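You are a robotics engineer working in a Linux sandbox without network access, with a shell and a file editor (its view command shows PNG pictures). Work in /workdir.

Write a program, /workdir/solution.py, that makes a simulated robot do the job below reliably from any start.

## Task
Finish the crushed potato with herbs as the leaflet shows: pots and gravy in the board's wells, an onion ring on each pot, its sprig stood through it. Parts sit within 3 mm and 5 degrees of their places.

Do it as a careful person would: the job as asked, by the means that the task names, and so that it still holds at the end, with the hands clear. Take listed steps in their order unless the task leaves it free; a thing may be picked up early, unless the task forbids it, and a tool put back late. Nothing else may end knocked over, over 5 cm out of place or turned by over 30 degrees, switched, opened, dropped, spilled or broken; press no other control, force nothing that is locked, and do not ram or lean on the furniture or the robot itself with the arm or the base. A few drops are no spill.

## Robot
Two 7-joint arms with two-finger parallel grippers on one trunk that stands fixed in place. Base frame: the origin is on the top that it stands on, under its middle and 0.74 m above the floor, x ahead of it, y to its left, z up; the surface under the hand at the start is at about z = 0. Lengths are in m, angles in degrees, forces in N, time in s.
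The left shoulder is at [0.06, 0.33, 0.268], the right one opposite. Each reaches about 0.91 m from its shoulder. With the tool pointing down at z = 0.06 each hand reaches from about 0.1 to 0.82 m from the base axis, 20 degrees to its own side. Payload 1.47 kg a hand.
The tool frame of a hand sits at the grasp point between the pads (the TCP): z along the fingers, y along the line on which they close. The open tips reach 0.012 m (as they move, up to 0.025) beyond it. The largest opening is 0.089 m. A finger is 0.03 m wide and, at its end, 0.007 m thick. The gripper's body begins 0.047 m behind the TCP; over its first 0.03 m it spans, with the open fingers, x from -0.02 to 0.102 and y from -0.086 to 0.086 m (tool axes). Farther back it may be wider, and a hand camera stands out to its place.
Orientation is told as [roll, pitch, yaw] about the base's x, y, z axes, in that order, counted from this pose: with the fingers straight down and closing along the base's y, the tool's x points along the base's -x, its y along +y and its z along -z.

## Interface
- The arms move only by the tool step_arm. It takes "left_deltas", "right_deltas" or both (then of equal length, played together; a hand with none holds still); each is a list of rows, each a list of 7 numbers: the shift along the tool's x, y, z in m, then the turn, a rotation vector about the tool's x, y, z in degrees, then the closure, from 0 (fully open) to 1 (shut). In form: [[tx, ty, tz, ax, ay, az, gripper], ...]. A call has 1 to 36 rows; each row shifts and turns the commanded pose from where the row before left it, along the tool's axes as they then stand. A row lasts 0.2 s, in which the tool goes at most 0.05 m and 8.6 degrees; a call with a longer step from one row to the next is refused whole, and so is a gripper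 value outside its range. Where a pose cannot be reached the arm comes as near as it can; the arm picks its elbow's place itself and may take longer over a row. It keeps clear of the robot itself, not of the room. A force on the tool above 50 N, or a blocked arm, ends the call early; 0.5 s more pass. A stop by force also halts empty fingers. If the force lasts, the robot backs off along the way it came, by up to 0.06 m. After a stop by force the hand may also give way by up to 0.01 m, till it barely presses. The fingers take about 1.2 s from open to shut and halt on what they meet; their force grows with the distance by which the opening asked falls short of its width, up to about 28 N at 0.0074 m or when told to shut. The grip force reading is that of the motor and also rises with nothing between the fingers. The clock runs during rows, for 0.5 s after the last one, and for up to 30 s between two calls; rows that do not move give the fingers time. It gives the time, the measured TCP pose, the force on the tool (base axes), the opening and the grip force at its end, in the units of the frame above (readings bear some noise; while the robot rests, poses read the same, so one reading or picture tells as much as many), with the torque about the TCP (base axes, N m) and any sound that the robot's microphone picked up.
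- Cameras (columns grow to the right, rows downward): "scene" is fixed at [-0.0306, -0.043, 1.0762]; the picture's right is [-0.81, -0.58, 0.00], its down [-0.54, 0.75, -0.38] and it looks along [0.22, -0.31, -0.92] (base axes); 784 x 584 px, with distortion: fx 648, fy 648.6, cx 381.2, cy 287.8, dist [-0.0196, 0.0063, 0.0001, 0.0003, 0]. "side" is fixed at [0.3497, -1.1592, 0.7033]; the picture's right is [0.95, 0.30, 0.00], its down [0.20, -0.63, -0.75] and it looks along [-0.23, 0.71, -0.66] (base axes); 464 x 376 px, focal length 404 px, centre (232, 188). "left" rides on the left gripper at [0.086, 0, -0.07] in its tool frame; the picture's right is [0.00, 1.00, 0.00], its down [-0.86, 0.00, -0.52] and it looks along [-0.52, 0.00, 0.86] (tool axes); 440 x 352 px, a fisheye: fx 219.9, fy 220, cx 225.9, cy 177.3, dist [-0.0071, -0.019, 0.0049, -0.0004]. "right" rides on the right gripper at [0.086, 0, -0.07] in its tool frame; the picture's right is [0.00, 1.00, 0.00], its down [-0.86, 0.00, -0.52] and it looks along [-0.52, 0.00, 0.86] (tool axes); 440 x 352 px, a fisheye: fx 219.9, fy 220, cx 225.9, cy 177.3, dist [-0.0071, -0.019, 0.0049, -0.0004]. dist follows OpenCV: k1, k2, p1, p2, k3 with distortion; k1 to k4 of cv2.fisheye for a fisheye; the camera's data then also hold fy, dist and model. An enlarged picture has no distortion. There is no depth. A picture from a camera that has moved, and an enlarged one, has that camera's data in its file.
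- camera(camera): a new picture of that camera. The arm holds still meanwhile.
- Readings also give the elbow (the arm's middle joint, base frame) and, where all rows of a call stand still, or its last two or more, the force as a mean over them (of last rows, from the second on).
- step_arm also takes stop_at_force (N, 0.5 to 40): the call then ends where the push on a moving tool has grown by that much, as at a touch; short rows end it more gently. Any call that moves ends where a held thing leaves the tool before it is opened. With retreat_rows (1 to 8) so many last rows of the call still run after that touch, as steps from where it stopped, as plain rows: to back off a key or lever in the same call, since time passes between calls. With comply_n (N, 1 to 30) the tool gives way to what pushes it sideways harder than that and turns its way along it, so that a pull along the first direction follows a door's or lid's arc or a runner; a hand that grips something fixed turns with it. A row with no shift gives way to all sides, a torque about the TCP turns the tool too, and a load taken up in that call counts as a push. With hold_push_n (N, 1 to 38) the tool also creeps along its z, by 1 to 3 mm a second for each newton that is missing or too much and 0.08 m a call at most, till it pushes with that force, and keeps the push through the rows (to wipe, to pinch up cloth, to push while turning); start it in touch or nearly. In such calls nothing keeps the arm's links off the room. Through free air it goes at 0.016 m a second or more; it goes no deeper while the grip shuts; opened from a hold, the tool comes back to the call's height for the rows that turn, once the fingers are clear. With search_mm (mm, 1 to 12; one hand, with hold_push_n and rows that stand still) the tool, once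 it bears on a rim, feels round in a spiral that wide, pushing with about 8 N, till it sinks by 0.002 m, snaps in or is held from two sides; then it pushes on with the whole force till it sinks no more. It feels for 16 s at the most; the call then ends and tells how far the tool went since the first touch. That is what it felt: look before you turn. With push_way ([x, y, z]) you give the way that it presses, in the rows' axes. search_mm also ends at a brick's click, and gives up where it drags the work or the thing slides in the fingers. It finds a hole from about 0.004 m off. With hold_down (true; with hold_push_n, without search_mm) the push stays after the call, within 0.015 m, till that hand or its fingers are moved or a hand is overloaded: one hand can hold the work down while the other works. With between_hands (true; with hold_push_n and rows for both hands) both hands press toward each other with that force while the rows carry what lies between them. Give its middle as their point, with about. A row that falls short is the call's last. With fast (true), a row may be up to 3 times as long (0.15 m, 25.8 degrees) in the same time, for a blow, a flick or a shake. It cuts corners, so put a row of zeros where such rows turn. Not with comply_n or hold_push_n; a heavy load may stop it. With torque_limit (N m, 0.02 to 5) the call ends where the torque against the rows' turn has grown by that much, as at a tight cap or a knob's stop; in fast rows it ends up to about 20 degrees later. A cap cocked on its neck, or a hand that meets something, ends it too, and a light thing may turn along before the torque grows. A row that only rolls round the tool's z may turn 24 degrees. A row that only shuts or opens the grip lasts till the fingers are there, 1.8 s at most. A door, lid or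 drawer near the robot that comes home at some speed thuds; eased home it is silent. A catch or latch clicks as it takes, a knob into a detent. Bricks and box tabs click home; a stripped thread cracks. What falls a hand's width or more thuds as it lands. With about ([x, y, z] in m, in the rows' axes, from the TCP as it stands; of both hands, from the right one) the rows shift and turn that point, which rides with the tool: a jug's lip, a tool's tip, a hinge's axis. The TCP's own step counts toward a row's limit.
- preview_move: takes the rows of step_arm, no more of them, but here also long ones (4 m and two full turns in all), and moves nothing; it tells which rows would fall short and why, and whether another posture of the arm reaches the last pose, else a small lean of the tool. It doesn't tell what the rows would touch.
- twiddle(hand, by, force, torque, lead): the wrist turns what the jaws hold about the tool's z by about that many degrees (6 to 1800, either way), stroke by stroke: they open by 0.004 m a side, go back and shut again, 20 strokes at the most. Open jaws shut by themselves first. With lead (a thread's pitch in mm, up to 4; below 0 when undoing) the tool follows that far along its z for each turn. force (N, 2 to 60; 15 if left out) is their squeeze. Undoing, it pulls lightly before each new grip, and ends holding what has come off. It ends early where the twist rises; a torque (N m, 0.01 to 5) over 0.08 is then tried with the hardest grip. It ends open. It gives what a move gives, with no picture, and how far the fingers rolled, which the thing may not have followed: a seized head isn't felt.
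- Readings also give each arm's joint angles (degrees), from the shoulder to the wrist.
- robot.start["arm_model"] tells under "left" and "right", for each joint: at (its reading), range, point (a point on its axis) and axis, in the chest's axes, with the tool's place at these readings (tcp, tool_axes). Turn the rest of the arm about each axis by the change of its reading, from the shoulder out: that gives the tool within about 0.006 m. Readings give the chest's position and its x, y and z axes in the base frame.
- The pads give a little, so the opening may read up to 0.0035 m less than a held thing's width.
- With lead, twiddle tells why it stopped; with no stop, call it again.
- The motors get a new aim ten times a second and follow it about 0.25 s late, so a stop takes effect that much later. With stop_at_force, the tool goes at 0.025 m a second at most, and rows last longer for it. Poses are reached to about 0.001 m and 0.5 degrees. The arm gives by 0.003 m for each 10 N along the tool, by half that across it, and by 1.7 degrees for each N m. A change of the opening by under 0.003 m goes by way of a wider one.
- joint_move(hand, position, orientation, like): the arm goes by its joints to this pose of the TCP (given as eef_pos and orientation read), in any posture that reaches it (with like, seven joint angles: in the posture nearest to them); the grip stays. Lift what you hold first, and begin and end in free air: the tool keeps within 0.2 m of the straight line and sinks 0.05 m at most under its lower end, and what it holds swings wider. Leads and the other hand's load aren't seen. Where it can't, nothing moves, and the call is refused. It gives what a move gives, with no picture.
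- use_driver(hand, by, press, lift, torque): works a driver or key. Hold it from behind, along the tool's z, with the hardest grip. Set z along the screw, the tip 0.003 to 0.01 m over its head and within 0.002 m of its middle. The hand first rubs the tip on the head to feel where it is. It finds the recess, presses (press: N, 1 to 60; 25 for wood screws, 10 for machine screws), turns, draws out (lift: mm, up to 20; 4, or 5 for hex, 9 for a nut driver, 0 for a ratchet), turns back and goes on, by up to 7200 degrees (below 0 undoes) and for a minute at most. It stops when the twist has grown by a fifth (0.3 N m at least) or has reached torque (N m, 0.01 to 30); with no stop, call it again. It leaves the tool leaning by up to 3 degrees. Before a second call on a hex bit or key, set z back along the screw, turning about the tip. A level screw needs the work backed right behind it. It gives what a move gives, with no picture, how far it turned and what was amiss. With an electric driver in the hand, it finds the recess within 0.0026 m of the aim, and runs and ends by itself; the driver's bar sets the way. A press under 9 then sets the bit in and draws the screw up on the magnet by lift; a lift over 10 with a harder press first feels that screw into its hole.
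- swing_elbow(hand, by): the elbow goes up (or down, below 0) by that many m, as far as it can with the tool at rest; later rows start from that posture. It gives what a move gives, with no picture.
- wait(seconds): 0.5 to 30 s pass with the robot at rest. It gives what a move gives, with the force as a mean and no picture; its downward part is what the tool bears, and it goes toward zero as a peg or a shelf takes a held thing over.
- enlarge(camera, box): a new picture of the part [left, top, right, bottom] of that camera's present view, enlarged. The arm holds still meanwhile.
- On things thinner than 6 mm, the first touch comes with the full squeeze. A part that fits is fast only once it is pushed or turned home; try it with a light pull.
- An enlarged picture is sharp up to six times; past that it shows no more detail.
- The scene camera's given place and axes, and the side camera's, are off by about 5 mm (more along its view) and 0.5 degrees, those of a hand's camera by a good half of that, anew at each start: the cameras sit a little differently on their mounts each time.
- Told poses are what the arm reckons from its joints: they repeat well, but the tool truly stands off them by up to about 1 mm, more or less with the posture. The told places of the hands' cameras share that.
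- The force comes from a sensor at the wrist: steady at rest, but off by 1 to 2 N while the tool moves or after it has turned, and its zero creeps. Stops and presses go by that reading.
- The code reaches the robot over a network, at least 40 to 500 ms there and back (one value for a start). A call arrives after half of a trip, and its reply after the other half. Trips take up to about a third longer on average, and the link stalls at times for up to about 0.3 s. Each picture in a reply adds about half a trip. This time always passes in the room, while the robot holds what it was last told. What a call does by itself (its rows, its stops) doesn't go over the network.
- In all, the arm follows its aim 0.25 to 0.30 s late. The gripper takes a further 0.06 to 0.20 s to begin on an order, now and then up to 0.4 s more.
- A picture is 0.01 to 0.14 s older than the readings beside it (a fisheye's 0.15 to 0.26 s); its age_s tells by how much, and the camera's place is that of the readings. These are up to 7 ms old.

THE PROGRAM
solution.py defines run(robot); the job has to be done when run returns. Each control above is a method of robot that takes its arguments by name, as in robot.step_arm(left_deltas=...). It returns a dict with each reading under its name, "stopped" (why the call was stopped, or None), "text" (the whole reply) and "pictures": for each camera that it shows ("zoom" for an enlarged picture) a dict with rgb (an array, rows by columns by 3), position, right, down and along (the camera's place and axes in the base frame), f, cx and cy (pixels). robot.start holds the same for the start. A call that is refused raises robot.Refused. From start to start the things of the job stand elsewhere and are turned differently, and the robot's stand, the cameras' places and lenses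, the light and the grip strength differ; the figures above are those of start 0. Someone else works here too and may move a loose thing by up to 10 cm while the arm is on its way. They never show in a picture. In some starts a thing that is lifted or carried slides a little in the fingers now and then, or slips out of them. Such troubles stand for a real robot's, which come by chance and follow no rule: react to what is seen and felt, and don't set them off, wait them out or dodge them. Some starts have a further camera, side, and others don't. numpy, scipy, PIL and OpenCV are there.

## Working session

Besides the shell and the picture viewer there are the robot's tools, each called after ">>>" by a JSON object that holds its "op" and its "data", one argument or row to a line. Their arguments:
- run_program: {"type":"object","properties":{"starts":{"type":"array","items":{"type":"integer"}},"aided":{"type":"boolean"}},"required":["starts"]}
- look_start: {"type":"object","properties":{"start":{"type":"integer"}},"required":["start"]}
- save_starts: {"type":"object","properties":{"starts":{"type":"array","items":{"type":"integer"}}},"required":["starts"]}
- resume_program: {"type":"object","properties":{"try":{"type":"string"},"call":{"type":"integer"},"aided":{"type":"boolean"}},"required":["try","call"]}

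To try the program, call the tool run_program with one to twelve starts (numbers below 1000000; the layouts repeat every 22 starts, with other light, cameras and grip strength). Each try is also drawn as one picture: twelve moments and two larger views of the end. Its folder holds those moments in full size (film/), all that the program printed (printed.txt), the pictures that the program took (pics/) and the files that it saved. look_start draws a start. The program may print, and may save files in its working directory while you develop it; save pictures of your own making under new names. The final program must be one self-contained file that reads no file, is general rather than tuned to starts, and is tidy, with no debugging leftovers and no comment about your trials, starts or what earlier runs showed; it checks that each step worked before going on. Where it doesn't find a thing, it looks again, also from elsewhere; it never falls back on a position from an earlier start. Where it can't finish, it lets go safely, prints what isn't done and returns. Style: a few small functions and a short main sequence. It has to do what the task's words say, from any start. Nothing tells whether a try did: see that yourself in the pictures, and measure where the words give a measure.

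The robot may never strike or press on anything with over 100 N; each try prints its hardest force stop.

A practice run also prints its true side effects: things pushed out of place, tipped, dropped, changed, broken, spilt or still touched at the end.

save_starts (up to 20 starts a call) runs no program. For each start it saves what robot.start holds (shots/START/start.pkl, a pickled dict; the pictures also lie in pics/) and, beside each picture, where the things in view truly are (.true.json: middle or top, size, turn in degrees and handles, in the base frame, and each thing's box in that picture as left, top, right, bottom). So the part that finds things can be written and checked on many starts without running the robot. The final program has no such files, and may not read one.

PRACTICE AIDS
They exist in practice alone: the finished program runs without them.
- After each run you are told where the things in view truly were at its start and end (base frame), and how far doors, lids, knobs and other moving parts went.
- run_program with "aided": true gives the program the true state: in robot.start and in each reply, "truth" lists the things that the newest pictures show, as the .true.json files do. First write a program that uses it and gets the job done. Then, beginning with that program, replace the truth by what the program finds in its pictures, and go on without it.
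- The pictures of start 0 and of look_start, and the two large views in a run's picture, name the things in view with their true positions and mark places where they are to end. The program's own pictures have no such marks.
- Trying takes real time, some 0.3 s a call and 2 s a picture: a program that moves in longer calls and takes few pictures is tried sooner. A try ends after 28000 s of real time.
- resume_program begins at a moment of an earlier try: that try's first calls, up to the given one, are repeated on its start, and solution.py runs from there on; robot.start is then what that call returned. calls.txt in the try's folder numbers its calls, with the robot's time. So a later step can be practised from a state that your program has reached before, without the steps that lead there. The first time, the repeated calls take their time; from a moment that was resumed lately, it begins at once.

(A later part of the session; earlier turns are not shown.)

```bash
cd /workdir && cat src/e_fit.py src/f_arm.py
```

```text
# ---------------------------------------------------------------- measuring

SEEN, SURE = .45, .8  # shares of its outline that must show for a thing to count as seen, and as seen beyond doubt


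def outline(edges, eye):
    """The points of these edges that show from the eye, and their tangents."""
    points, tangent, out, radius, low, high = np.split(np.vstack(edges), [3, 6, 9, 10, 11], 1)
    across = unit(np.cross(tangent, eye - points))
    facing = (np.cross(across, tangent) * out).sum(1, keepdims=True)
    inside = ((out * points)[:, :2].sum(1) < 0) & (eye[2] < points[:, 2])  # a hollow seen from beneath
    points = points + radius * across * np.sign((across * out).sum(1, keepdims=True))
    return np.stack([points, points + .0005 * tangent])[:, ((facing >= low) & (facing <= high))[:, 0] & ~inside]


def trace(view, pose, line):
    """An outline's pixels, their normals, and the nearest of the twelve directions."""
    pixels, ahead = view.project(apply(pose, line))
    normals = unit(ahead - pixels)[:, ::-1] * [1, -1]
    return pixels, normals, np.rint(bearing(normals) / 15).astype(int) % 12


def slide_search(view, poses, line, pivot, span):
    """For each pose, the best score of its outline when slid over the picture, and that slide."""
    step = int(span / 11) + 1
    slides = lattice(*[np.arange(-11, 12) * step] * 2).astype(int)
    maps = np.array([cv2.dilate(m, np.ones((step + 1 | 1,) * 2)) for m in view.slopes[1]])
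    maps = np.pad(maps, [(0, 0), (1, 1), (1, 1)])
    home = view.project(apply(poses[0], pivot))
    for pose in poses:
        pixels, _, way = trace(view, pose, line[:, ::1 + len(line[0]) // 120])
        back = home - view.project(apply(pose, pivot))
        u, v = np.clip(np.rint(pixels + back + 1).astype(int) + slides[:, None], 0, np.array(maps.shape[:0:-1]) - 1).T
        scores = maps[way[:, None], v, u].mean(0) - .1 * (norm(slides) / span) ** 2
        yield scores.max(), *(back + slides[scores.argmax()])


def nearest_edges(view, pose, line, span):
    """How many pixels along its normal each point of an outline has to go to an edge, and how clear that is."""
    pixels, normals, way = trace(view, pose, line)
    steps = np.arange(-int(2 * span) - 2, int(2 * span) + 3)
    u, v = (pixels + steps[:, None, None] * normals).T
    slope, clear = (map_coordinates(m, [way[:, None] + 0 * u, v, u], order=1) for m in view.slopes)
    before, here, after = slope[:, :-2], slope[:, 1:-1], slope[:, 2:]
    clear = clear[:, 1:-1] * (here > before) * (here >= after)
    exact = steps[1:-1] + (after - before) / np.maximum(4 * here - 2 * before - 2 * after, 1e-6)
    best = np.arange(len(u)), (clear ** 2 / (1 + (steps[1:-1] / span) ** 2)).argmax(1)
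    return exact[best], clear[best]


def fit(views, kind, pose, frame, doubt, screen=np.zeros((0, 4)), floor=-1):
    """The pose at which a thing's outline lies on the views' edges, and the share of it that does.

    doubt tells how far the thing may be off along and about the axes of the frame.
    Nothing shows behind the screen or below the floor; the share is NaN if that leaves nothing to see.
    Each view may be shifted by its slack, and keeps that shift if the fit is good.
    """
    def moved(x):
        size = np.diag(1 + x[6] * kind.stretch * np.array([1, 1, 1, 0]))
        return frame @ shift(x[:3] * doubt[:3]) @ twist(x[3:6] * doubt[3:]) @ size @ between(frame, pose)

    def visible(view, T):
        line = outline(kind.edges, apply(np.linalg.inv(T), view.eye))
        points = apply(T, line[0])
        return line[:, view.shows(points) & (points[:, 2] > floor) & ~hidden(view.eye, points, screen)]

    views = [view for view in views if len(visible(view, pose)[0]) > 15]
    if not views:
        return pose, np.nan
    lines, slips = [visible(view, pose) for view in views], np.array([view.slip for view in views])
    scales = np.array([view.picture["f"] / ((frame[:3, 3] - view.eye) @ view.pose[:3, 2]) for view in views])
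    slacks = np.array([[view.slack] for view in views]) * scales[:, None]

    tries = np.r_[np.zeros((1, 7)), np.random.default_rng(0).normal(size=(120, 7))]
    found = np.array([list(slide_search(view, list(map(moved, tries)), line, between(pose, frame)[:3, 3],
                                        2.5 * (max(doubt[:3]) + view.slack) * scale))
                      for view, line, scale in zip(views, lines, scales)])
    best = (found[..., 0].mean(0) - .004 * (tries ** 2).sum(1)).argmax()
    x = np.r_[tries[best], (found[:, best, 1:] / slacks).ravel()]

    for span in (5, 4, 3, 2, 2, 1.5, 1.5, 1.5):
        A, b, hits = [np.eye(len(x))], [-x], []
        for i, view in enumerate(views):
            view.slip = slips[i] + x[7 + 2 * i:9 + 2 * i] * slacks[i]
            line, noise = visible(view, moved(x)), np.hypot(.5, kind.rough * scales[i])
            pixels, normals, _ = trace(view, moved(x), line)
            miss, clear = nearest_edges(view, moved(x), line, span * noise)
            J = np.zeros((len(miss), len(x)))
            J[:, 7 + 2 * i:9 + 2 * i] = normals * slacks[i]
            for k, dx in enumerate(np.eye(7) * 1e-3):
                J[:, k] = ((view.project(apply(moved(x[:7] + dx), line[0])) - pixels) * normals).sum(1) * 1e3
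            weight = .5 * clear / np.hypot(noise, 2 * miss ** 2 / (span * noise) / span)
            A.append(J * weight[:, None])
            b.append(miss * weight)
            hits.extend((abs(miss) < 1.5 * noise) & (clear > .5))
        x = x + np.linalg.lstsq(np.vstack(A), np.concatenate(b), rcond=None)[0]

    share = sum(hits) / max(len(hits), 20) * (abs(x).max() < 4.5)
    for view, slip in zip(views, slips):
        view.slip, view.slack = (view.slip, .0002) if share > SEEN else (slip, view.slack)
    return moved(np.r_[x[:6], 0]), share


# ---------------------------------------------------------------- one arm

class Arm:
    def __init__(self, robot, hand):
        self.robot, self.hand, self.side = robot, hand, 1 if hand == "left" else -1
        self.closure, self.mount, self.shunned = 0., MOUNT, []
        self.errand = self.load = None  # the move that it is on, and the balls of what it holds
        self.read(robot.start)
        self.lens = robot.camera(camera=hand)["pictures"][hand]
        self.offset = (self.tool @ MOUNT)[:3, 3] - self.lens["position"]

    def read(self, reply):
        """Keep the readings of a reply and tell why the call stopped, if it did."""
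        roll, pitch, yaw = reply[self.hand + "_orientation"]
        self.tool = shift(reply[self.hand + "_eef_pos"]) @ turn(2, yaw) @ turn(1, pitch) @ turn(0, roll) @ turn(1, 180)
        self.joints = np.array(reply[self.hand + "_joint angles"])
        self.opening = reply[self.hand + "_grip_width"]
        return reply["stopped"]

    def play(self, rows, **options):
        for i in range(0, len(rows), 36):
            deltas = [[*map(float, row), self.closure] for row in rows[i:i + 36]]
            stopped = self.read(self.robot.step_arm(**{self.hand + "_deltas": deltas}, **options))
            if stopped:
                return stopped

    def glide(self, goal, touch=None):
        """Go in a straight line; with touch (N), slowly and only until something is met."""
        step = between(self.tool, goal)
        n = int(max(norm(step[:3, 3]) / (.003 if touch else .02), norm(spin(step)) / 5)) + 1
        rows = [np.r_[step[:3, 3] @ twist(spin(step) * i / n)[:3, :3], spin(step)] / n for i in range(n)]
        return self.play(rows, **({"stop_at_force": touch} if touch else {}))

    def go(self, goal):
        stopped = self.glide(goal)
        if stopped or norm((goal - self.tool)[:3, 3]) > .004 or norm(spin(between(goal, self.tool))) > 2:
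            raise Setback(stopped or f"the {self.hand} arm fell short")

    def rise(self, height):
        self.glide(shift(height * Z) @ self.tool)

    def grip(self, opening):
        self.closure = float(1 - opening / OPEN)
        self.play(np.zeros((2, 6)))

    def holds(self, width):
        return self.closure == 1 and abs(self.opening - width) < min(.007, .8 * width)

    def swing(self, joints, halvings=2):
        """Go to a posture by the joints, in halves where it is refused as a whole; tell what stopped it."""
        goal = forward(self.side, joints)[0]
        angles = Rotation.from_matrix((goal @ turn(1, 180))[:3, :3]).as_euler("xyz", degrees=True)
        try:
            return self.read(self.robot.joint_move(hand=self.hand, position=goal[:3, 3].tolist(),
                                                   orientation=angles.tolist(), like=joints.tolist()))
        except self.robot.Refused as why:
            if not halvings:
                return str(why)
        return self.swing((self.joints + joints) / 2, halvings - 1) or self.swing(joints, halvings - 1)

    def shape(self, joints=None, opening=None):
        """The tool's pose and balls round the fingers, the hand, its load and the links, in this order."""
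        tool, links = forward(self.side, self.joints if joints is None else joints)
        hand = hand_balls(self.opening if opening is None else opening)
        return tool, np.r_[apply(tool, hand if self.load is None else np.r_[hand, self.load]), links]

    def calibrate(self, views):
        """Find how the camera really sits on the hand from its open fingers, and correct the views."""
        own = [View(view.picture, MOUNT, slack=1e-5) for view in views]
        error, share = fit(own, FINGERS, np.eye(4), np.eye(4), np.array([.003, .003, .004, .3, .3, .3]))
        before, self.mount = self.mount, between(error, MOUNT) if share > SEEN else self.mount
        for view in views:
            view.pose[:] = view.pose @ between(before, self.mount)

    def view(self, points=None):
        """A picture from the hand's camera, enlarged round the points if any are given."""
        if points is None:
            picture = self.robot.camera(camera=self.hand)["pictures"][self.hand]
        else:
            size = np.array(self.lens["rgb"].shape[1::-1])
            pixels = View(self.lens, self.tool @ self.mount).project(points)
            box = np.r_[np.clip(pixels.min(0) - 18, 0, size - 30), np.clip(pixels.max(0) + 18, 30, size)]
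            picture = self.robot.enlarge(camera=self.hand, box=box.astype(int).tolist())["pictures"]["zoom"]
        told = shift(picture["position"] + self.offset)
        told[:3, :3] = np.c_[picture["right"], picture["down"], picture["along"]]
        return View(picture, told @ between(MOUNT, self.mount))
```

```bash
cd /workdir && cat src/g_plan.py src/h_look.py
```

```text
# ---------------------------------------------------------------- planning

HOVER, SLACK, AWKWARD = .07, .016, 5.5
FINGER_BALLS, UPPER_BALLS, FORE_BALLS = 18, 6, 9
FRINGE = [0, 0, 0, .003]  # closes the gaps between a hand's balls to sight


class Cell:
    """The two arms, the pose of every thing as last seen, and the parts seen to sit right."""

    def __init__(self, robot):
        self.arms, self.poses, self.done = [Arm(robot, "left"), Arm(robot, "right")], {}, set()
        self.random = np.random.default_rng(0)

    def other(self, arm):
        return self.arms[arm is self.arms[0]]

    def place(self, name):
        return self.poses[BASE[name]] @ shift(SEAT[name])

    def is_placed(self, name):
        """Whether the part was last known to stand at its place, however exactly."""
        return name in self.done or ({name, BASE[name]} <= set(self.poses) and lean(self.poses[name]) < 35
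                                     and norm((self.poses[name] - self.place(name))[:3, 3]) < .012)

    def bodies(self, *but):
        return np.vstack([TRUNK, KEEP_OUT] + [apply(T, KINDS[n].body) for n, T in self.poses.items() if n not in but])

    def obstacles(self, arm, *but, parked=False):
        """The things, the other arm with the berth it needs, and whatever may stand beside the job."""
        other = np.r_[self.other(arm).shape(PARKED if parked else None)[1], TRUNK[TRUNK[:, 1] * arm.side < -.1]]
        ys = [T[1, 3] for T in self.poses.values()] or [-1, 1]
        beyond = np.r_[min(ys) - np.arange(.36, 1, .12), max(ys) + np.arange(.36, 1, .12)]
        return np.r_[self.bodies(*but), other[other[:, 2] > .04] + [0, 0, 0, .035],
                     balls(lattice(np.arange(0, .7, .12), beyond, [.1]), .14)]


def clearance(shape, obstacles):
    """Room between an arm's balls and the obstacles, the table, the wall and its own upper arm."""
    hand, upper, fore = np.split(shape, [-UPPER_BALLS - FORE_BALLS, -FORE_BALLS])
    moving = np.r_[hand, fore]
    return min(gap(moving, obstacles), gap(hand, upper),
               (moving[:, 2] - moving[:, 3]).min(), FARTHEST - (moving[:, 0] + moving[:, 3]).max())


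def crowding(arm, joints, opening, obstacles, room):
    """What it costs to come this near to the obstacles; the fingertips may come nearer than the rest."""
    fingers, rest = np.split(arm.shape(joints, opening)[1], [FINGER_BALLS])
    near, far = gap(fingers, obstacles), clearance(rest, obstacles)
    if near < room - .004 or far < room or (fingers[:, 2] < fingers[:, 3]).any():
        return np.inf
    return 200 * max(0, .005 - near) + 2500 * max(0, .03 - far) ** 2


def reach(arm, tool, opening, obstacles, room=.005):
    """The cost and joint angles of the easiest posture that is clear at this tool pose."""
    q = postures(arm.side, tool)
    for joints in q[np.argsort(strain(q))[:2]]:
        cost = strain(joints) + crowding(arm, joints, opening, obstacles, room)
        if cost < np.inf:
            return cost + 2 * sum(abs(joints - failed).max() < 25 for failed in arm.shunned), joints
    return np.inf, None


def reach_down(arm, tool, opening, obstacles):
    """The cost of coming straight down to this tool pose, and the posture from which to begin."""
    cost, low = reach(arm, tool, opening, obstacles)
    q = postures(arm.side, shift(HOVER * Z) @ tool) if cost < np.inf else []
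    if not len(q):
        return np.inf, None
    extra = (norm(q - low) / 70) ** 2 + strain(q) / 4 + ((180 - lean(tool)) / 50) ** 2
    high = q[extra.argmin()]
    return cost + extra.min() + crowding(arm, high, opening, obstacles, .005) / 2, high


def waypoints(arm, a, b):
    """Postures round the way from a to b: the tool higher or aside, the arm drawn up, or the joints out of step."""
    first, last = arm.shape(a)[0], arm.shape(b)[0]
    for share, lift in lattice([0, .3, .7, 1], [0, .04, .11, .22]):
        tool = shift(share * (last - first)[:3, 3] + lift * Z) @ first @ twist(share * spin(between(first, last)))
        out = (tool[:3, 3] - shoulder(arm.side)) * [1, 1, 0]
        for aside in (0 * X, .2 * unit(out) - .6 * out, .1 * X, -.1 * X, .1 * Y, -.1 * Y):
            options = postures(arm.side, shift(aside) @ tool)
            if len(options):
                yield options[(norm(options - a - share * (b - a)) + 30 * strain(options)).argmin()]
    for share, back, bend in lattice([0, .5, 1], [-15, -45], [130, 100]):
        for end in (a, b):
            yield np.r_[a[0] + share * (b - a)[0], back, 0, bend, end[4:]]
    for shares in np.random.default_rng(0).random((80, 8)):
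        joints = a + shares[:7] * (b - a)
        joints[1] += shares[7] * (-50 - joints[1])
        yield joints


def route(arm, goal, obstacles, level, berth=.02):
    """Postures that lead clear of everything to the goal; with level, without tipping the load further."""
    nodes = np.array([arm.joints, goal, PARKED, *waypoints(arm, arm.joints, goal)])
    tools, shapes = zip(*map(arm.shape, nodes))
    room = np.array([clearance(shape, obstacles) - .003 for shape in shapes[:2]])

    def clear(q):
        tool, shape = arm.shape(q)
        return (clearance(shape, obstacles) > min(berth, *(room + abs(q - nodes[:2]).max(1) / 2500))
                and tool[2, :3] @ tools[0][2, :3] >= np.cos(np.radians(level)))

    usable, heights = np.array([clear(q) for q in nodes]), np.array(tools)[:, 2, 3]
    costs = (25 + cdist(nodes, nodes) + 400 * np.maximum.outer(heights, heights)) * np.outer(usable, usable)
    for _ in range(600):
        toward_goal = shortest_path(costs, indices=1, return_predecessors=True)[1]
        path = [0]
        while toward_goal[path[-1]] >= 0:
            i, j = path[-1], toward_goal[path[-1]]
            if not all(map(clear, np.linspace(nodes[i], nodes[j], int(norm(nodes[i] - nodes[j]) / 3) + 2))):
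                costs[i, j] = costs[j, i] = 0
                costs[[k for k in (i, j) if k > 1]] *= 1.1
                break
            path.append(j)
        if path[-1] == 1:
            return nodes[path[1:]]
    if berth > .01:
        return route(arm, goal, obstacles, level, berth / 2)
    raise Setback(f"no clear way for the {arm.hand} arm")


def legs(arm, a, b):
    """Stops between two postures, so close that the tool goes nearly straight and a vessel travels gently."""
    track = np.array([forward(arm.side, q)[0][:3] for q in np.linspace(a, b, 9)])
    bulge = abs(track - np.linspace(track[0], track[-1], 9))[..., 3]
    gentle = not arm.errand or ((track[:, 2, :3] @ track[0, 2, :3]).min() > np.cos(np.radians(20))
                                and norm((track[-1] - track[0])[:, 3]) < KINDS[arm.errand.name].stride)
    if gentle and (bulge < [.08, .08, .025]).all() and abs(a - b)[:6].max() < 80:
        return [b]
    return legs(arm, a, (a + b) / 2) + legs(arm, (a + b) / 2, b)


def travel(cell, arm, goal, *but, level=180):
    if abs(goal - arm.joints).max() < 3:
        return
    arm.shunned.append(goal)
    for stop in route(arm, goal, cell.obstacles(arm, *but), level):
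        for joints in legs(arm, arm.joints, stop):
            stopped = arm.swing(joints)
            if stopped or abs(arm.shape()[1] - arm.shape(joints)[1]).max() > .08:
                raise Setback(stopped or f"the {arm.hand} arm took another posture")
    arm.shunned.pop()


def park(cell, arm):
    if norm(arm.tool[:3, 3] - arm.shape(PARKED)[0][:3, 3]) > .02:
        travel(cell, arm, PARKED)


def grasps(kind, pose):
    """Tool poses in the part's frame that hold it as it lies, each with a penalty."""
    options = lattice(np.arange(0, 360, 15), np.arange(-40, 41, 10), [0, 1] if kind is RING else [0])
    if lean(pose) > 35:
        options = lattice(bearing(pose[2]) + np.array([0, 180, -15, 15, 165, 195]), np.arange(-150, 151, 7.5), [0, 1])
    for roll, tilt, scant in options:
        grasp = shift(kind.hold * Z) @ attitude(roll, tilt)
        up = (pose @ grasp)[2]
        pitch = np.degrees(np.arctan2(up[0], -up[2]))
        inward, below = .015 * max(0, 1 - abs(pitch) / 40), kind.below
        if scant:
            inward, below = (inward + .008, below) if kind is RING else (inward, below / 2)
        if abs(pitch) < (35 if scant and kind is RING else 62):
            low_side = -1 if pitch > 0 else 1
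            corner = np.array([.015 * low_side, 0, fingertip(kind.width)])
            contact = corner + apply(turn(1, -pitch), [-low_side * inward, 0, -below])
            yield 1.5 * scant + 6 * abs(up[1]) + (kind is RING) * (pitch / 22) ** 2, grasp @ shift(-contact)


@dataclass
class Move:
    """How to bring a part to a pose: the arm, its grasp, and the postures above both ends."""
    name: str
    cost: float = np.inf
    arm: Arm = None
    grasp: np.ndarray = None
    width: float = 0
    opening: float = OPEN
    pick: np.ndarray = None
    place: np.ndarray = None
    goal: np.ndarray = None
    final: bool = True


COST = attrgetter("cost")


def surroundings(cell, arm, name, pose):
    """The obstacles to handling a part at this pose; the fingers may come close to what bears it."""
    obstacles, body = cell.obstacles(arm, name, parked=True), apply(pose, KINDS[name].body)
    obstacles[obstacles[:, 2:].sum(1) < (body[:, 2] - body[:, 3]).min() + .003, 2] -= .004
    return obstacles


def pickups(cell, name, pose, limit=np.inf, slack=SLACK):
    """The ways to take the part up from this pose, cheapest first; in a tight spot, with the fingers barely open."""
    kind, moves = KINDS[name], []
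    options = [(penalty, grasp, kind.width) for penalty, grasp in grasps(kind, pose)]
    for hold in (.01, .03) if kind in SPRIGS and lean(pose) > 35 else ():
        stem = replace(kind, width=.0035, hold=hold, below=.005)
        options += [(penalty + 6, grasp, stem.width) for penalty, grasp in grasps(stem, pose) if penalty < 1.5]
    for arm in cell.arms:
        obstacles = surroundings(cell, arm, name, pose)
        for penalty, grasp, width in options:
            if penalty < limit:
                cost, joints = reach_down(arm, pose @ grasp, width + slack, obstacles)
                moves.append(Move(name, cost + penalty, arm, grasp, width, width + slack, joints))
    moves = sorted((move for move in moves if move.cost < np.inf), key=COST)
    return moves if moves or slack < SLACK else pickups(cell, name, pose, limit, SLACK / 3)


def plan(cell, name, moves, goal):
    """The cheapest of these pickups together with a way to put the part down at the goal."""
    kind, best, known = KINDS[name], Move(name), {}
    free = not kind.keyed and min(lean(goal), lean(cell.poses[name])) < 35
    obstacles = {arm: surroundings(cell, arm, name, goal) for arm in cell.arms}
    for move in moves:
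        if move.cost >= best.cost:
            break
        key = move.arm, move.width, *move.grasp[2 if free else slice(3), :3].round(3).ravel()
        if key not in known:
            known[key] = min((reach_down(move.arm, goal @ yaw @ move.grasp, move.width + SLACK, obstacles[move.arm])
                              for yaw in turn(2, np.arange(0, 360 if free else 1, 15))), key=itemgetter(0))
        if move.cost + known[key][0] < best.cost:
            best = replace(move, cost=move.cost + known[key][0], place=known[key][1], goal=goal)
    return best


def free_spots(cell, name):
    """A few spots on the top, well apart, that have room round them and are near the part."""
    bodies, here = cell.bodies(name), cell.poses[name][:3, 3]
    spots = lattice(np.arange(.14, .5, .03), cell.poses["leaflet"][1, 3] + np.arange(-.36, .4, .03), [0])
    spots = spots[apply(np.linalg.inv(cell.poses["leaflet"]), spots)[:, 1] < 0]
    room = (cdist(spots + .03 * Z, bodies[:, :3]) - bodies[:, 3]).min(1)
    for _ in range(5):
        best = np.argmax(np.minimum(room, .1) - .08 * norm(spots - here) - (room < .05))
        if room[best] >= .05:
            yield shift(spots[best])
        room[norm(spots - spots[best]) < .15] = -1


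def stopover(cell, name, moves):
    """A move to a free spot from which the part's place is easy to reach, at the cost of both."""
    kind, bodies, best = KINDS[name], cell.bodies(name), Move(name)
    rests, upright = turn(2, [bearing(cell.place(name)[:, 0])]), lean(cell.poses[name]) < 35
    if kind in SPRIGS:  # it is laid flat; taken upright, it leaves the fingers jutting out beneath
        rests = (shift((.027 if upright else kind.width / 2) * Z) @ turn(2, np.arange(0, 360, 60)) @ turn(1, 90)
                 @ turn(2, 180 - bearing(cell.poses[name][2])) @ shift(-kind.hold * Z))
        moves = [move for move in moves if not upright or lean(move.grasp) < 145]
    for spot in free_spots(cell, name):
        for rest in spot @ rests:
            move = plan(cell, name, moves[:40], rest) if gap(apply(rest, kind.body), bodies) > .02 else Move(name)
            if move.cost + 2 < best.cost:
                move.cost += 1 + min(50, plan(cell, name, pickups(cell, name, rest, limit=1), cell.place(name)).cost)
                best = min(best, move, key=COST)
    return replace(best, final=False)


def choose_move(cell, name, direct=False):
    moves = pickups(cell, name, cell.poses[name])
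    move = plan(cell, name, moves, cell.place(name))
    if move.cost > AWKWARD and not direct:
        move = min(move, stopover(cell, name, moves), key=COST)
    return move


def viewpoint(cell, arm, points, dislike, but):
    """A clear posture from which the camera sees the points; dislike rates the direction to the camera."""
    aims = [(0, -.12, .19), (0, -.12, .27), (-.7, -.15, .23), (.7, -.15, .23), (0, -.5, .23),
            (-.7, -.15, .34), (.7, -.15, .34), (0, -.5, .34)]
    options = []
    for heading, tilt in lattice(np.arange(0, 360, 20), [-40, -20, 0, 20, 45]):
        for right, down, distance in aims:
            lens = attitude(heading, tilt) @ MOUNT
            sight = lens[:3, :3] @ unit(np.array([right, down, 1]))
            tool = shift(points.mean(0) - distance * sight - lens[:3, 3]) @ attitude(heading, tilt)
            options.append((dislike(-sight) + 12 * distance + .5 * cell.random.random(), tool))
    obstacles, screen = cell.obstacles(arm), np.r_[cell.bodies(*but), cell.other(arm).shape()[1] + FRINGE]
    least, best = np.inf, None
    for penalty, tool in sorted(options, key=itemgetter(0)):
        if penalty > least:
            break
        cost, joints = reach(arm, tool, arm.opening, obstacles, room=.025)
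        if cost < np.inf:
            cost += penalty + abs(joints - arm.joints)[:6].max() / 100
            cost += 10 * hidden((tool @ MOUNT)[:3, 3], points, screen).mean()
            if cost < least:
                least, best = cost, joints
    if best is None:
        raise Setback("no place to look from")
    return best


# ---------------------------------------------------------------- looking

LEVEL = np.array([.002, .002, .0003, .1, .1, .3])  # the doubt about a thing that stands flat


def extent(cell, name):
    return apply(cell.poses[name], KINDS[name].body)


def round_seat(cell, name):
    return apply(cell.place(name), [[0, 0, .02, .034]])


def snap(cell, arm, bodies):
    """An enlarged view of these balls from where the arm stands."""
    view = arm.view(np.vstack([bodies[:, :3] + bodies[:, 3:] * d for d in np.r_[np.eye(3), -np.eye(3)]]))
    view.screen = np.vstack([apply(a.tool, hand_balls(a.opening)[:-4] + FRINGE) for a in cell.arms])
    return view


def measure(cell, name, views, *doubts, frame=None, held=False):
    """Correct a thing's pose by one fit for each doubt, if it is seen; tell what share of its outline is."""
    kind, others = KINDS[name], [extent(cell, other) for other in cell.poses if other not in (name, "leaflet")]
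    for doubt in doubts:
        pose = cell.poses[name]
        screen = np.vstack([*others, apply(pose, kind.body[-2:]) if kind in SPRIGS else TRUNK])
        in_hole = not held and lean(pose) < 35 and pose[2, 3] > .003
        pose, share = fit(views, kind, pose, pose @ shift(kind.hold / 2 * Z) if frame is None else frame,
                          np.array(doubt), screen, pose[2, 3] + kind.sunk if in_hole else -1)
        if share > SEEN:
            cell.poses[name] = pose
    return share


def go_to_see(cell, arm, name, slant, before=None):
    """Bring the camera to a slant above a thing, and well to the side of an earlier view."""
    kind, pose = KINDS[name], cell.poses[name]
    points = apply(pose, kind.body[3:8, :3] if kind in SPRIGS else circle(.012, kind.hold, 8))

    def dislike(direction):
        cost = ((np.degrees(np.arccos(direction[2])) - slant) / 12) ** 2
        if before:
            a, b = (unit(np.cross(pose[:3, 2], d)) for d in (direction, before.eye - points.mean(0)))
            cost += 2.5 * (a @ b) ** 4 / (1.1 - (a @ b) ** 2)
        return cost

    travel(cell, arm, viewpoint(cell, arm, points, dislike, [name, BASE[name], *RINGS]))


def two_views(cell, arm, name, subjects, before=None):
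    """For each set of balls, enlarged views from two sides of a part."""
    upright = lean(cell.poses[name]) < 35
    slant, shots = (60 if upright else 26) if KINDS[name] in SPRIGS else (26 if upright else 45), []
    for _ in range(2):
        go_to_see(cell, arm, name, slant, shots[0][0] if shots else before)
        shots.append([snap(cell, arm, bodies) for bodies in subjects])
    return zip(*shots)


def guesses(kind, pose):
    """A round part as last known, then turned, higher, lower and tipped; if it lies, facing every way."""
    if lean(pose) > 60:
        middle = kind.height / 2 * Z
        return shift(apply(pose, middle)) @ turn(2, np.arange(0, 360, 15)) @ turn(1, 90) @ shift(-middle)
    tipped = [twist(tilt * way) for tilt in (16, 32) for way in circle(1, 0, tilt // 3)]
    changes = [*turn(2, [0, 120, 240] if kind.keyed else [0]), shift(.012 * Z), shift(-.012 * Z), *tipped]
    return pose @ shift(kind.height * Z) @ changes @ shift(-kind.height * Z)


def gauge_round(cell, name, views):
    kind, most, best = KINDS[name], 0, cell.poses[name]
    doubts = [.004, .004, .002, 7, 7, .01], [.001, .001, .001, 1, 1, 100 if kind.keyed else .01]
    for guess in guesses(kind, best):
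        if most < SURE or lean(guess) > 60:
            cell.poses[name] = guess
            share = measure(cell, name, [copy(view) for view in views], *doubts)
            if share > most + .04:
                most, best = share, cell.poses[name]
    cell.poses[name] = shift(-best[2, 3] * (best[2, 3] < .0025) * Z) @ pointed(best, Z) if lean(best) < 4 else best
    return most


def gauge_sprig(cell, name, views):
    pose = cell.poses[name]
    if cell.is_placed(name):  # it tips about the middle of its hole, so the stem's offset above the ring tells its lean
        place = cell.poses[name] = cell.place(name)
        doubts = ([.0004, .0004, .0002, tip, tip, .01] for tip in (4, 1.5))
        return measure(cell, name, views, *doubts, frame=place @ shift(BORE / 2 * Z))
    if lean(pose) < 35:
        return measure(cell, name, views, [.003, .003, .0002, 1.5, 1.5, .01])
    mosaic, crown = Mosaic(views), apply(pose, LOOKS[name].middle)
    cell.poses[name] = max((mosaic.match(LOOKS[name], *crown, tilt) for tilt in (90, 120)), key=itemgetter(1))[0]
    return measure(cell, name, views, [.003, .003, .005, 5, 5, .01], [.002, .002, .002, 2, 2, .01])


def inspect(cell, arm, name):
    """Measure a part from two sides; where it is at its place, measure it against what it sits on."""
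    kind, pose, bodies = KINDS[name], cell.poses[name], extent(cell, name)
    at_place = cell.is_placed(name)
    if at_place:
        bodies = np.r_[round_seat(cell, name), bodies[:7] if kind in SPRIGS else bodies]
    elif kind in SPRIGS and lean(pose) > 35:
        bodies = balls(apply(pose, kind.hold * Z) + circle(kind.hold, 0, 12), .003)
    park(cell, cell.other(arm))
    views, = two_views(cell, arm, name, [bodies])
    if at_place and not measure(cell, BASE[name], views, LEVEL, frame=cell.place(name)) > SEEN:
        raise Setback(f"the {BASE[name]} is not where it was")
    if not (gauge_sprig if kind in SPRIGS else gauge_round)(cell, name, views) > SEEN:
        raise Setback(f"the {name} is not where it was")


def recheck(cell, arm, name):
    if measure(cell, name, [snap(cell, arm, extent(cell, name))], [.0007, .0007, .0003, .3, .3, .5]) < .7 * SEEN:
        raise Setback(f"the {name} has been moved")


def sight_in_hand(cell, arm, name, watched, looseness):
    """Measure the held part and its seat in one frame; if watched, with the other hand's camera too."""
    subjects = extent(cell, name), round_seat(cell, name)
    part, seat = (snap(cell, arm, bodies) for bodies in subjects)
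    part.slack = seat.slack = .0002
    views = [part] if measure(cell, BASE[name], [seat], LEVEL, frame=cell.place(name)) > SEEN else []
    if watched or not views:
        with suppress(Setback):
            parts, seats = two_views(cell, cell.other(arm), name, subjects, part)
            if measure(cell, BASE[name], seats, LEVEL / (10 if views else 1), frame=cell.place(name)) > SEEN:
                views += map(View.like, parts, seats)
                measure(cell, "board", seats, LEVEL, frame=cell.place(name))
    grip = shift(apply(cell.poses[name], KINDS[name].hold * Z)) @ turn(2, bearing(arm.tool[:, 1]) - 90)
    return measure(cell, name, views, looseness * np.array([.0015, .0005, .002, 2, 4, 2]), frame=grip, held=True) > SEEN


def seated(cell, name, share):
    """Whether a part, as last measured, is within this share of the tolerances."""
    kind, error = KINDS[name], between(cell.place(name), cell.poses[name])
    middle = kind.height / 2 * Z
    offset = (apply(error, middle) - middle) * [1, 1, .5]
    angle = norm(spin(error)) if kind.keyed else lean(error)
    limits = (.0024, 6) if kind is RING else (.003, 4.6)  # a ring's lumps blur both its middle and its lean
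    return norm(offset) < share * limits[0] and angle < share * limits[1]
```

```bash
cd /workdir && cat src/i_survey.py src/j_job.py
```

```text
# ---------------------------------------------------------------- finding

PITCH, CORNER, SIZE = .004, np.array([-.15, -1]), np.array([198, 500])
GRID = np.c_[CORNER + PITCH * lattice(*map(range, SIZE)), np.zeros(SIZE.prod())].reshape(*SIZE, 3)
LOW = ["top", "slate"]
CLEAR, FAINT = .42, .25  # scores at which a thing counts as found on the first look and on the second

# Bounds on brightness, red against green and green against blue, as logarithms relative to the bare top.
COLOURS = {"potato": (-.45, .25, -.01, .13, .16, .45), "wood": (-.8, -.12, .12, .33, .17, .5),
           "brown": (-1.25, -.7, .2, .45, .24, .6), "paper": (-.3, .3, -.06, .08, -.04, .12),
           "red": (-2.5, -.5, .46, 1.5, -.02, .42), "blue": (-2, -.4, -.28, .12, -.45, -.08),
           "black": [(-1.7, -.6, -.04, .16, -.06, .11), (-2.5, -1.2, .1, .45, .01, .3)],  # on the top or on wood
           "gravy": [(-2.5, -.9, .35, 1.4, .04, .38), (-1.3, 0, .035, .45, -.04, .16)],  # dull or glaring
           "green": (-2.2, -.4, -.7, -.1, .52, 1.2), "grey-green": (-2.2, -.5, -.6, .04, .09, .55),
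           "pale green": (-1.6, 0, -.5, -.025, .07, .9), "purple": (-2.5, -.8, .14, 1, -.7, -.06),
           "pale purple": (-2.2, -.25, .06, 1, -.6, .01)}


@dataclass
class Looks:
    """How a thing looks from afar: a patch of colour, and marks (colour, weight, points) round it."""
    colour: str
    middle: np.ndarray
    radius: float
    rests: list  # how it may stand or lie: (what may bear it, height of the patch, tilt)
    marks: list


def patch(colour, length, width, height):
    inside = lattice(np.linspace(-1, 1, 12), np.linspace(-1, 1, 5), [1])
    border = inside[abs(inside[:, :2]).max(1) == 1]
    return Looks(colour, height * Z, length / 3, [(LOW, height, 0)],
                 [(colour, 1, np.r_[inside, border, border] * [length / 2 - .004, width / 2 - .004, height]),
                  (colour, -.7, border * [length / 2 + .008, width / 2 + .008, height])])


def disc(colour, radii, height, floors, weight, *marks):
    return Looks(colour, height * Z, radii[-1], [(bearers, floor + height, 0) for bearers, floor in floors],
                 [(colour, weight, np.vstack([circle(r, height, 12) for r in radii])),
                  (colour, -weight, circle(radii[-1] + .011, height, 16)), *marks])


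def barrel(colour, weight, kind, wall, *marks):
    """A vessel on its side."""
    middle, r = kind.height / 2, kind.width / 2
    return Looks(colour, middle * Z, .025, [(["top"], r, 90), (["board"], r + .027, 80)],
                 [(colour, weight, wall), (colour, -weight, circle(.07, middle, 16)), *marks])


def herb(colour, weight, stem, kind):
    crown, low = kind.body[-4:, :3], kind.width / 2
    middle = crown.mean(0)
    leaves = np.vstack([circle(low / 4, z, 4) for z in np.linspace(crown[0, 2] - .004, crown[-1, 2] + .004, 5)])
    floors = (LOW, .002), (["board", "stand"], .03), (POTS + RINGS, .069)
    rests = [(bearers, floor + low, tilt) for bearers, floor in floors for tilt in (90, 120)]
    return Looks(colour, middle, .014, rests + [(["stand"], middle[2] + .006, 0), (POTS + RINGS, middle[2] + .038, 0)],
                 [(colour, weight, leaves), (colour, -weight, circle(.03, middle[2], 8)), (stem, .6, kind.body[:7, :3])])


ABOVE = patch("brown", .137, .045, 0).marks  # the leaflet's picture of the board from above
ON_SHEET = turn(0, 60) @ shift([.1265, .0635, 0])
FLOORS = (LOW, 0), (["board"], .018), (["board"], .03)
GLAZES, WALL = ("red", "blue", "black"), np.r_[circle(.027, .024, 16), circle(.027, .035, 16)]
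LOOKS = {"board": patch("wood", .36, .12, .03),
         "leaflet": Looks("brown", ON_SHEET[:3, 3], .04, [(LOW, ON_SHEET[2, 3], 0)],
                          [("brown", .7, apply(ON_SHEET, ABOVE[0][2])), ("paper", .3, apply(ON_SHEET, ABOVE[1][2])),
                           ("brown", .3, apply(ON_SHEET, ABOVE[0][2] / 2 - .152 * X))]),
         "stand": patch("wood", .17, .05, .028),
         "slate": patch("black", .2, .075, .005),
         **{glaze + " pot": disc("potato", (.012, .021), .043, FLOORS, .44,
                                 (glaze, 1.5, WALL), (glaze, -1.5, circle(.018, .043, 12))) for glaze in GLAZES},
         "gravy": disc("gravy", (.005, .012), .058, FLOORS, 1.2),
         **{name: disc("tan", (.0145,), .009, [(LOW, .002), (["board", "stand"], .03), (POTS, .063)], 1.4,
                       ("tan", -.8, circle(.003, .009, 4)))
            for name in RINGS},
         "parsley": herb("green", 2, "pale green", PARSLEY),
         "rosemary": herb("grey-green", 1.3, "tan", ROSEMARY),
         "basil": herb("purple", 1.3, "pale purple", BASIL)}
ENDS = ("potato", 2, circle(.015, .043, 12)), ("potato", -2, circle(.015, 0, 12))
FALLEN = {glaze + " pot": barrel(glaze, 1.2, POT, POT.body[:, :3], *ENDS) for glaze in GLAZES}
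FALLEN["gravy"] = barrel("cream", 1.7, POURER, POURER.body[:, :3])
# What shows in the colour of a thing sought later.
MIMICS = {"red pot": "gravy", "parsley": "grey-green", **dict.fromkeys(RINGS, "tan")}


def grid_cell(points):
    return np.rint((points[..., :2] - CORNER) / PITCH).astype(int)


def colour_maps(view, top):
    """How much each pixel is of each colour; top holds points that mostly lie on the bare top."""
    rgb = cv2.GaussianBlur(view.picture["rgb"].astype("f4"), (0, 0), .6)
    white = rgb[tuple(view.project(top).astype(int).T[::-1])]
    white = np.median(white[white[:, 2] >= np.median(white[:, 2])], 0)
    r, g, b = np.log((rgb / white + .12) / 1.12).transpose(2, 0, 1)
    ridges = cv2.morphologyEx(rgb @ ((X - Z) / white), cv2.MORPH_TOPHAT, np.ones((7, 7)))
    features, sharpness = np.array([g, g, r - g, r - g, g - b, g - b]), np.float32([[[5, -5, 16, -16, 16, -16]]]).T
    depths = {name: ((features - np.float32(bounds).reshape(-1, 6, 1, 1)) * sharpness).min(1).max(0)
              for name, bounds in COLOURS.items()}
    depths["tan"] = np.float32(14 * ridges - 1)  # the colour of wood, but in narrow ridges
    depths["cream"] = np.minimum(depths["paper"], 100 * (g - b) + 12 * g - 70 * abs(r - g + .01) - .8)  # lit china
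    return {name: np.clip(.5 + depth, 0, 1) for name, depth in depths.items()}


class Mosaic:
    """Wide views taken together."""

    def __init__(self, views):
        weights = np.array([[view.shows(row + .02 * Z) / norm(row - view.eye) ** 2 for row in GRID] for view in views])
        self.maps = [colour_maps(view, GRID[w > w.max() / 2] + .02 * Z) for view, w in zip(views, weights)]
        self.views, self.weights = views, weights / (weights.sum(0) + 2)

    def share(self, colour, points):
        """The share of the views that see this colour at each point, the nearer ones counting more."""
        total, cells = np.zeros(points.shape[:-1]), np.clip(grid_cell(points), 0, SIZE - 1)
        for view, weight, maps in zip(self.views, self.weights[:, cells[..., 0], cells[..., 1]], self.maps):
            pixels = view.project(points[weight > 0])
            total[weight > 0] += weight[weight > 0] * map_coordinates(maps[colour], pixels.T[::-1], order=1)
        return total

    def erase(self, colour, bodies):
        for view, maps in zip(self.views, self.maps):
            for *centre, r in bodies[view.shows(bodies[:, :3])]:
                size = 3 + int(view.picture["f"] * r / norm(centre - view.eye))
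                cv2.circle(maps[colour], view.project(centre).astype(int).tolist(), size, 0, -1)

    def spots(self, looks, ground):
        """Patches that may be the thing, where the ground is of a sort that bears it."""
        for bearers, height, tilt in looks.rests:
            layer, possible = np.zeros(SIZE), np.isin(ground, bearers)
            layer[possible] = self.share(looks.colour, GRID[possible] + height * Z)
            blob = np.subtract(*(cv2.GaussianBlur(layer, (0, 0), k * looks.radius / PITCH) for k in (.8, 1.6)))
            for _ in range(4):
                spot = GRID.reshape(-1, 3)[blob.argmax()]
                yield blob.max(), *spot[:2], height, tilt
                blob[norm(GRID - spot) < 2 * looks.radius] = -1

    def match(self, looks, x, y, height, tilt):
        """The pose near this spot at which the marks agree best with the views, and its score."""
        best, steps = np.array([0, 0, 0, tilt]), np.array([looks.radius / 4, looks.radius / 4, 10, 12])
        for turns in (18, 2, 2, 2, 2):
            tilts = (-1, 0, 1) if tilt and turns < 18 else [0]
            tries = best + steps * lattice(range(-2, 3), range(-2, 3), range(-turns, turns + 1), tilts)
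            poses = turn(1, tries[:, 3]) @ shift(-looks.middle)
            poses[:, :2, 3] += tries[:, :2]
            poses = shift([x, y, height]) @ turn(2, tries[:, 2]) @ poses
            scores = sum(weight * self.share(colour, np.einsum("nij,mj->nmi", poses[:, :3], balls(points, 1))).mean(1)
                         for colour, weight, points in looks.marks)
            best, steps = tries[scores.argmax()], steps / 2
        return poses[scores.argmax()], scores.max() - .002 * best[3]

    def find(self, variants, ground):
        """The best pose and its score; later looks are tried only while the thing is not clearly found."""
        matches = []
        for looks in variants:
            if all(score < CLEAR for _, score in matches):
                matches += [self.match(looks, *spot[1:]) for spot in sorted(self.spots(looks, ground))[-7:]]
        return max(matches, key=itemgetter(1))


def ground_map(cell, but):
    """For each cell of the grid, the name of the topmost thing there; far beside the job, none."""
    names = sorted(set(cell.poses) - {but}, key=lambda name: extent(cell, name)[:, 2].max())
    middle = np.mean([T[1, 3] for name, T in cell.poses.items() if name in ("board", "leaflet")] or [0])
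    ground = np.uint8(abs(GRID[..., 1] - middle) < .63)
    for i, name in enumerate(names, 2):
        for ball in extent(cell, name):
            cv2.circle(ground, grid_cell(ball)[::-1].tolist(), int(ball[3] / PITCH + 2), i, -1)
    return np.array(["", "top", *names])[ground]


def orient_board(views, pose, before):
    """The wells tell the board's two ends apart; once known, it is not taken to have turned right round."""
    ends = [T for T in pose @ turn(2, [0, 180]) if before is None or T[:, 0] @ before[:, 0] >= 0]
    views = sorted(views, key=lambda view: norm(view.eye - pose[:3, 3]))[:5]
    fits = [(*fit(views, BOARD, T, T, 2 * LEVEL), T) for T in ends]
    fitted, share, rough = max(fits, key=itemgetter(1))
    return fitted if share > SEEN else rough


def find_all(cell, views, enough):
    """Replace the poses by those that these wide views show.

    Parts in their places hide each other, so they go with what they sit on until seen elsewhere or from nearby.
    """
    placed = [name for name in PARTS if cell.is_placed(name)]
    mosaic, before, cell.poses = Mosaic(views), cell.poses.get("board"), {}
    for name, looks in sorted(LOOKS.items(), key=lambda item: item[0] in placed):
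        if name not in cell.done:
            variants = [looks, FALLEN[name]] if name in FALLEN and name not in placed else [looks]
            pose, score = mosaic.find(variants, ground_map(cell, name))
            if score > (CLEAR if name in placed else enough):
                cell.poses[name] = orient_board(views, pose, before) if name == "board" else pose
        if name == "board" and name in cell.poses:
            for part in placed:
                cell.poses[part] = cell.place(part)
        for other in MIMICS.keys() & cell.poses:
            mosaic.erase(MIMICS[other], extent(cell, other))


def overview(cell, arm):
    """Wide views of the arm's half of the top, from other places each time."""
    park(cell, cell.other(arm))
    arm.grip(OPEN)
    views = []
    for station in [(.03, .64, 100), (.33, .66, 45), (.34, .43, 0), (.34, .2, 0), (.25, .04, -45)]:
        x, y, heading = station + cell.random.uniform(-1, 1, 3) * [.025, .03, 8]
        q = postures(arm.side, shift([x, arm.side * y, .3]) @ attitude(arm.side * heading, 10))
        with suppress(Setback):
            travel(cell, arm, q[strain(q).argmin()])
            views.append(arm.view())
            views[-1].screen = np.r_[TRUNK, arm.shape()[1], cell.other(arm).shape()[1]] + FRINGE
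    arm.calibrate(views)
    return views


def survey(cell):
    """Find all things, looking again while one is missing."""
    views = []
    for enough in CLEAR, FAINT:
        views += [view for arm in cell.arms for view in overview(cell, arm)]
        find_all(cell, views, enough)
        missing = [name for name in LOOKS if name not in cell.poses]
        if not missing:
            return
    if set(missing) - {"slate"}:
        raise Setback("not found: " + ", ".join(missing))


# ---------------------------------------------------------------- handling

def check_hold(arm):
    if not arm.holds(arm.errand.width):
        raise Setback(f"the {arm.errand.name} has slipped")


def release(arm):
    arm.grip(min(OPEN, arm.opening + SLACK) if arm.closure == 1 else arm.opening)
    arm.errand = arm.load = None
    arm.rise(HOVER)


def pick(cell, move):
    arm, name, kind = move.arm, move.name, KINDS[move.name]
    if not arm:
        raise Setback(f"the {name} is out of reach")
    park(cell, cell.other(arm))
    arm.grip(move.opening)
    travel(cell, arm, move.pick)
    if not cell.is_placed(name):
        recheck(cell, arm, name)
    arm.shunned += [move.pick, move.place]
    tool = cell.poses[name] @ move.grasp
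    arm.go(shift(.85 * HOVER * Z) @ tool)
    touched = arm.glide(tool, touch=3.5)
    if norm((arm.tool - tool)[:3, 3]) < .004:
        if touched:
            arm.rise(.002)
        arm.grip(0)
    if not arm.holds(move.width):
        release(arm)
        raise Setback(f"the fingers did not get the {name}")
    arm.errand, arm.load = move, apply(np.linalg.inv(move.grasp), kind.body)
    arm.rise(HOVER)
    check_hold(arm)


def carry(cell, move):
    arm, name = move.arm, move.name
    park(cell, cell.other(arm))
    travel(cell, arm, move.place, name, level=180 if KINDS[name] in SPRIGS else 12 + lean(cell.poses[name]))
    check_hold(arm)
    cell.poses[name] = arm.tool @ np.linalg.inv(move.grasp)


def lower(cell, arm, name, goal):
    """Let the held part down to the goal till it touches; tell whether it did so at the right height.

    What catches on the rim of its well is tried a little to each side.
    """
    kind, pose = KINDS[name], cell.poses[name]
    if not kind.keyed:
        goal = shift(goal[:3, 3] - pose[:3, 3]) @ pointed(pose, goal[:3, 2])
    tool = goal @ between(pose, arm.tool)
    high, low, rim = (.055, .042, .024) if kind in SPRIGS else (.03, .02, .014)
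    for height in high, low:
        arm.go(shift(height * Z) @ tool)
    for nudge in [0 * X, *circle(.0011, 0, 4 * (kind in (POT, POURER)))]:
        touched = any(arm.glide(shift(nudge + height * Z) @ tool, touch=3.5) for height in (rim, -.006))
        if not .005 < (arm.tool - tool)[2, 3] < rim:
            break
    cell.poses[name] = arm.tool @ between(tool, goal)
    return touched and (arm.tool - tool)[2, 3] < .005


def lean_on_rim(cell, arm, name):
    """Rest a stem against the mouth of its hole and press it down, so that it cannot topple when let go.

    The stem draws the pot back in its well and pushes it to the middle again, which makes the touch sure.
    """
    pose, hole, way = cell.poses[name], cell.place(name)[:3, 3], unit(arm.tool[:3, 1] * [1, 1, 0])
    middle = np.clip(cell.place(BASE[name])[:3, 3], hole - .001, hole + .001)
    foot = np.r_[middle[:2], pose[2, 3]] + (PLAY - BORE * SLOPE) * way
    tool = pointed(shift(foot - pose[:3, 3]) @ pose, unit(Z + SLOPE * way)) @ between(pose, arm.tool)
    for along, up in (-.0031, .0015), (-.0009, .0012), (.0001, -.0012):
        arm.glide(shift(along * way + up * Z) @ tool)


def put(cell, move):
    arm, name = move.arm, move.name
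    carry(cell, move)
    if not move.final:
        lower(cell, arm, name, move.goal)
        return release(arm)
    for attempt, looseness in enumerate((1, 1.5, 3)):
        if sight_in_hand(cell, arm, name, attempt or KINDS[name] in SPRIGS, looseness) or looseness == 3:
            hover = arm.tool
            if lower(cell, arm, name, cell.place(name)):
                if KINDS[name] in SPRIGS:
                    lean_on_rim(cell, arm, name)
                return release(arm)
            grasp = between(arm.tool, cell.poses[name])
            arm.glide(hover)
            check_hold(arm)
            cell.poses[name] = arm.tool @ grasp
    raise Setback(f"the {name} does not go down into its place")


def carry_aside(cell, move):
    """Take a held part over a free spot; a sprig may hang in any way, so it goes with the fingers down."""
    if KINDS[move.name] in SPRIGS:
        move = replace(move, grasp=shift(.08 * Z) @ attitude(0, 0))
    options = [plan(cell, move.name, [move], spot @ yaw)
               for spot in free_spots(cell, move.name) for yaw in turn(2, [0, 120, 240])]
    move = min([Move(move.name), *options], key=COST)
    if move.arm:
        carry(cell, move)


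def free_hands(cell):
    """Set down what a hand still holds."""
    for arm in cell.arms:
        if arm.errand and arm.opening > .0007:
            with suppress(Setback):
                carry_aside(cell, arm.errand)
            arm.glide(shift(-arm.tool[2, 3] * Z) @ arm.tool, touch=3.5)
            arm.rise(.002)
        if arm.errand:
            release(arm)


# ---------------------------------------------------------------- the job

def nearest_arm(cell, name):
    return cell.arms[int(cell.poses[name][1, 3] < 0)]


def next_move(cell):
    """Among the parts of the first unfinished step, the first that is easy to place, or else the least awkward."""
    todo, moves = [name for name in PARTS if name not in cell.done], []
    for name in todo:
        if STEP[name] == STEP[todo[0]] and all(move.cost > AWKWARD for move in moves):
            moves.append(choose_move(cell, name, direct=True))
    return min(moves, key=COST)


def uncover(cell, name):
    """Lay aside what sits on a part that has to be moved, or in its place."""
    for other in reversed(PARTS):
        apart = min(norm((cell.poses[other] - T)[:2, 3]) for T in (cell.poses[name], cell.place(name)))
        if other != name and STEP[other] >= STEP[name] and apart < .015:
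            move = stopover(cell, other, pickups(cell, other, cell.poses[other]))
            cell.done.discard(other)
            pick(cell, move)
            put(cell, move)


def bring(cell, name, arm):
    """Move a part until it is seen to sit right."""
    for share in (.9, .9, .95, .95, 1, 1, 1):
        inspect(cell, arm, name)
        if seated(cell, name, share):
            cell.done.add(name)
            for arm in cell.arms:
                arm.shunned.clear()
            return
        uncover(cell, name)
        move = choose_move(cell, name)
        pick(cell, move)
        put(cell, move)
        arm = move.arm
    raise Setback(f"the {name} does not come to sit right")


def plate(cell):
    """Bring all parts in the leaflet's order, then see that each still sits right."""
    while len(cell.done) < len(PARTS):
        move = next_move(cell)
        bring(cell, move.name, move.arm or nearest_arm(cell, move.name))
    for name in sorted(PARTS, key=lambda name: nearest_arm(cell, name).side):
        cell.done.remove(name)
        inspect(cell, nearest_arm(cell, name), name)
        if not seated(cell, name, 1.05):
            raise Setback(f"the {name} has shifted")
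        cell.done.add(name)


def withdraw(cell):
    """End with both hands empty and clear."""
    free_hands(cell)
    for arm in cell.arms * 2:
        with suppress(Setback):
            park(cell, arm)


def run(robot):
    cell = Cell(robot)
    for arm in cell.arms:
        arm.rise(max(0, .35 - arm.tool[2, 3]))
    for _ in range(16):
        try:
            free_hands(cell)
            survey(cell)
            plate(cell)
            break
        except (Setback, robot.Refused) as why:
            print("Setback:", why)
    withdraw(cell)
    undone = [name for name in PARTS if name not in cell.done]
    print("Not done: " + ", ".join(undone) if undone else "All parts sit in their places.")
```

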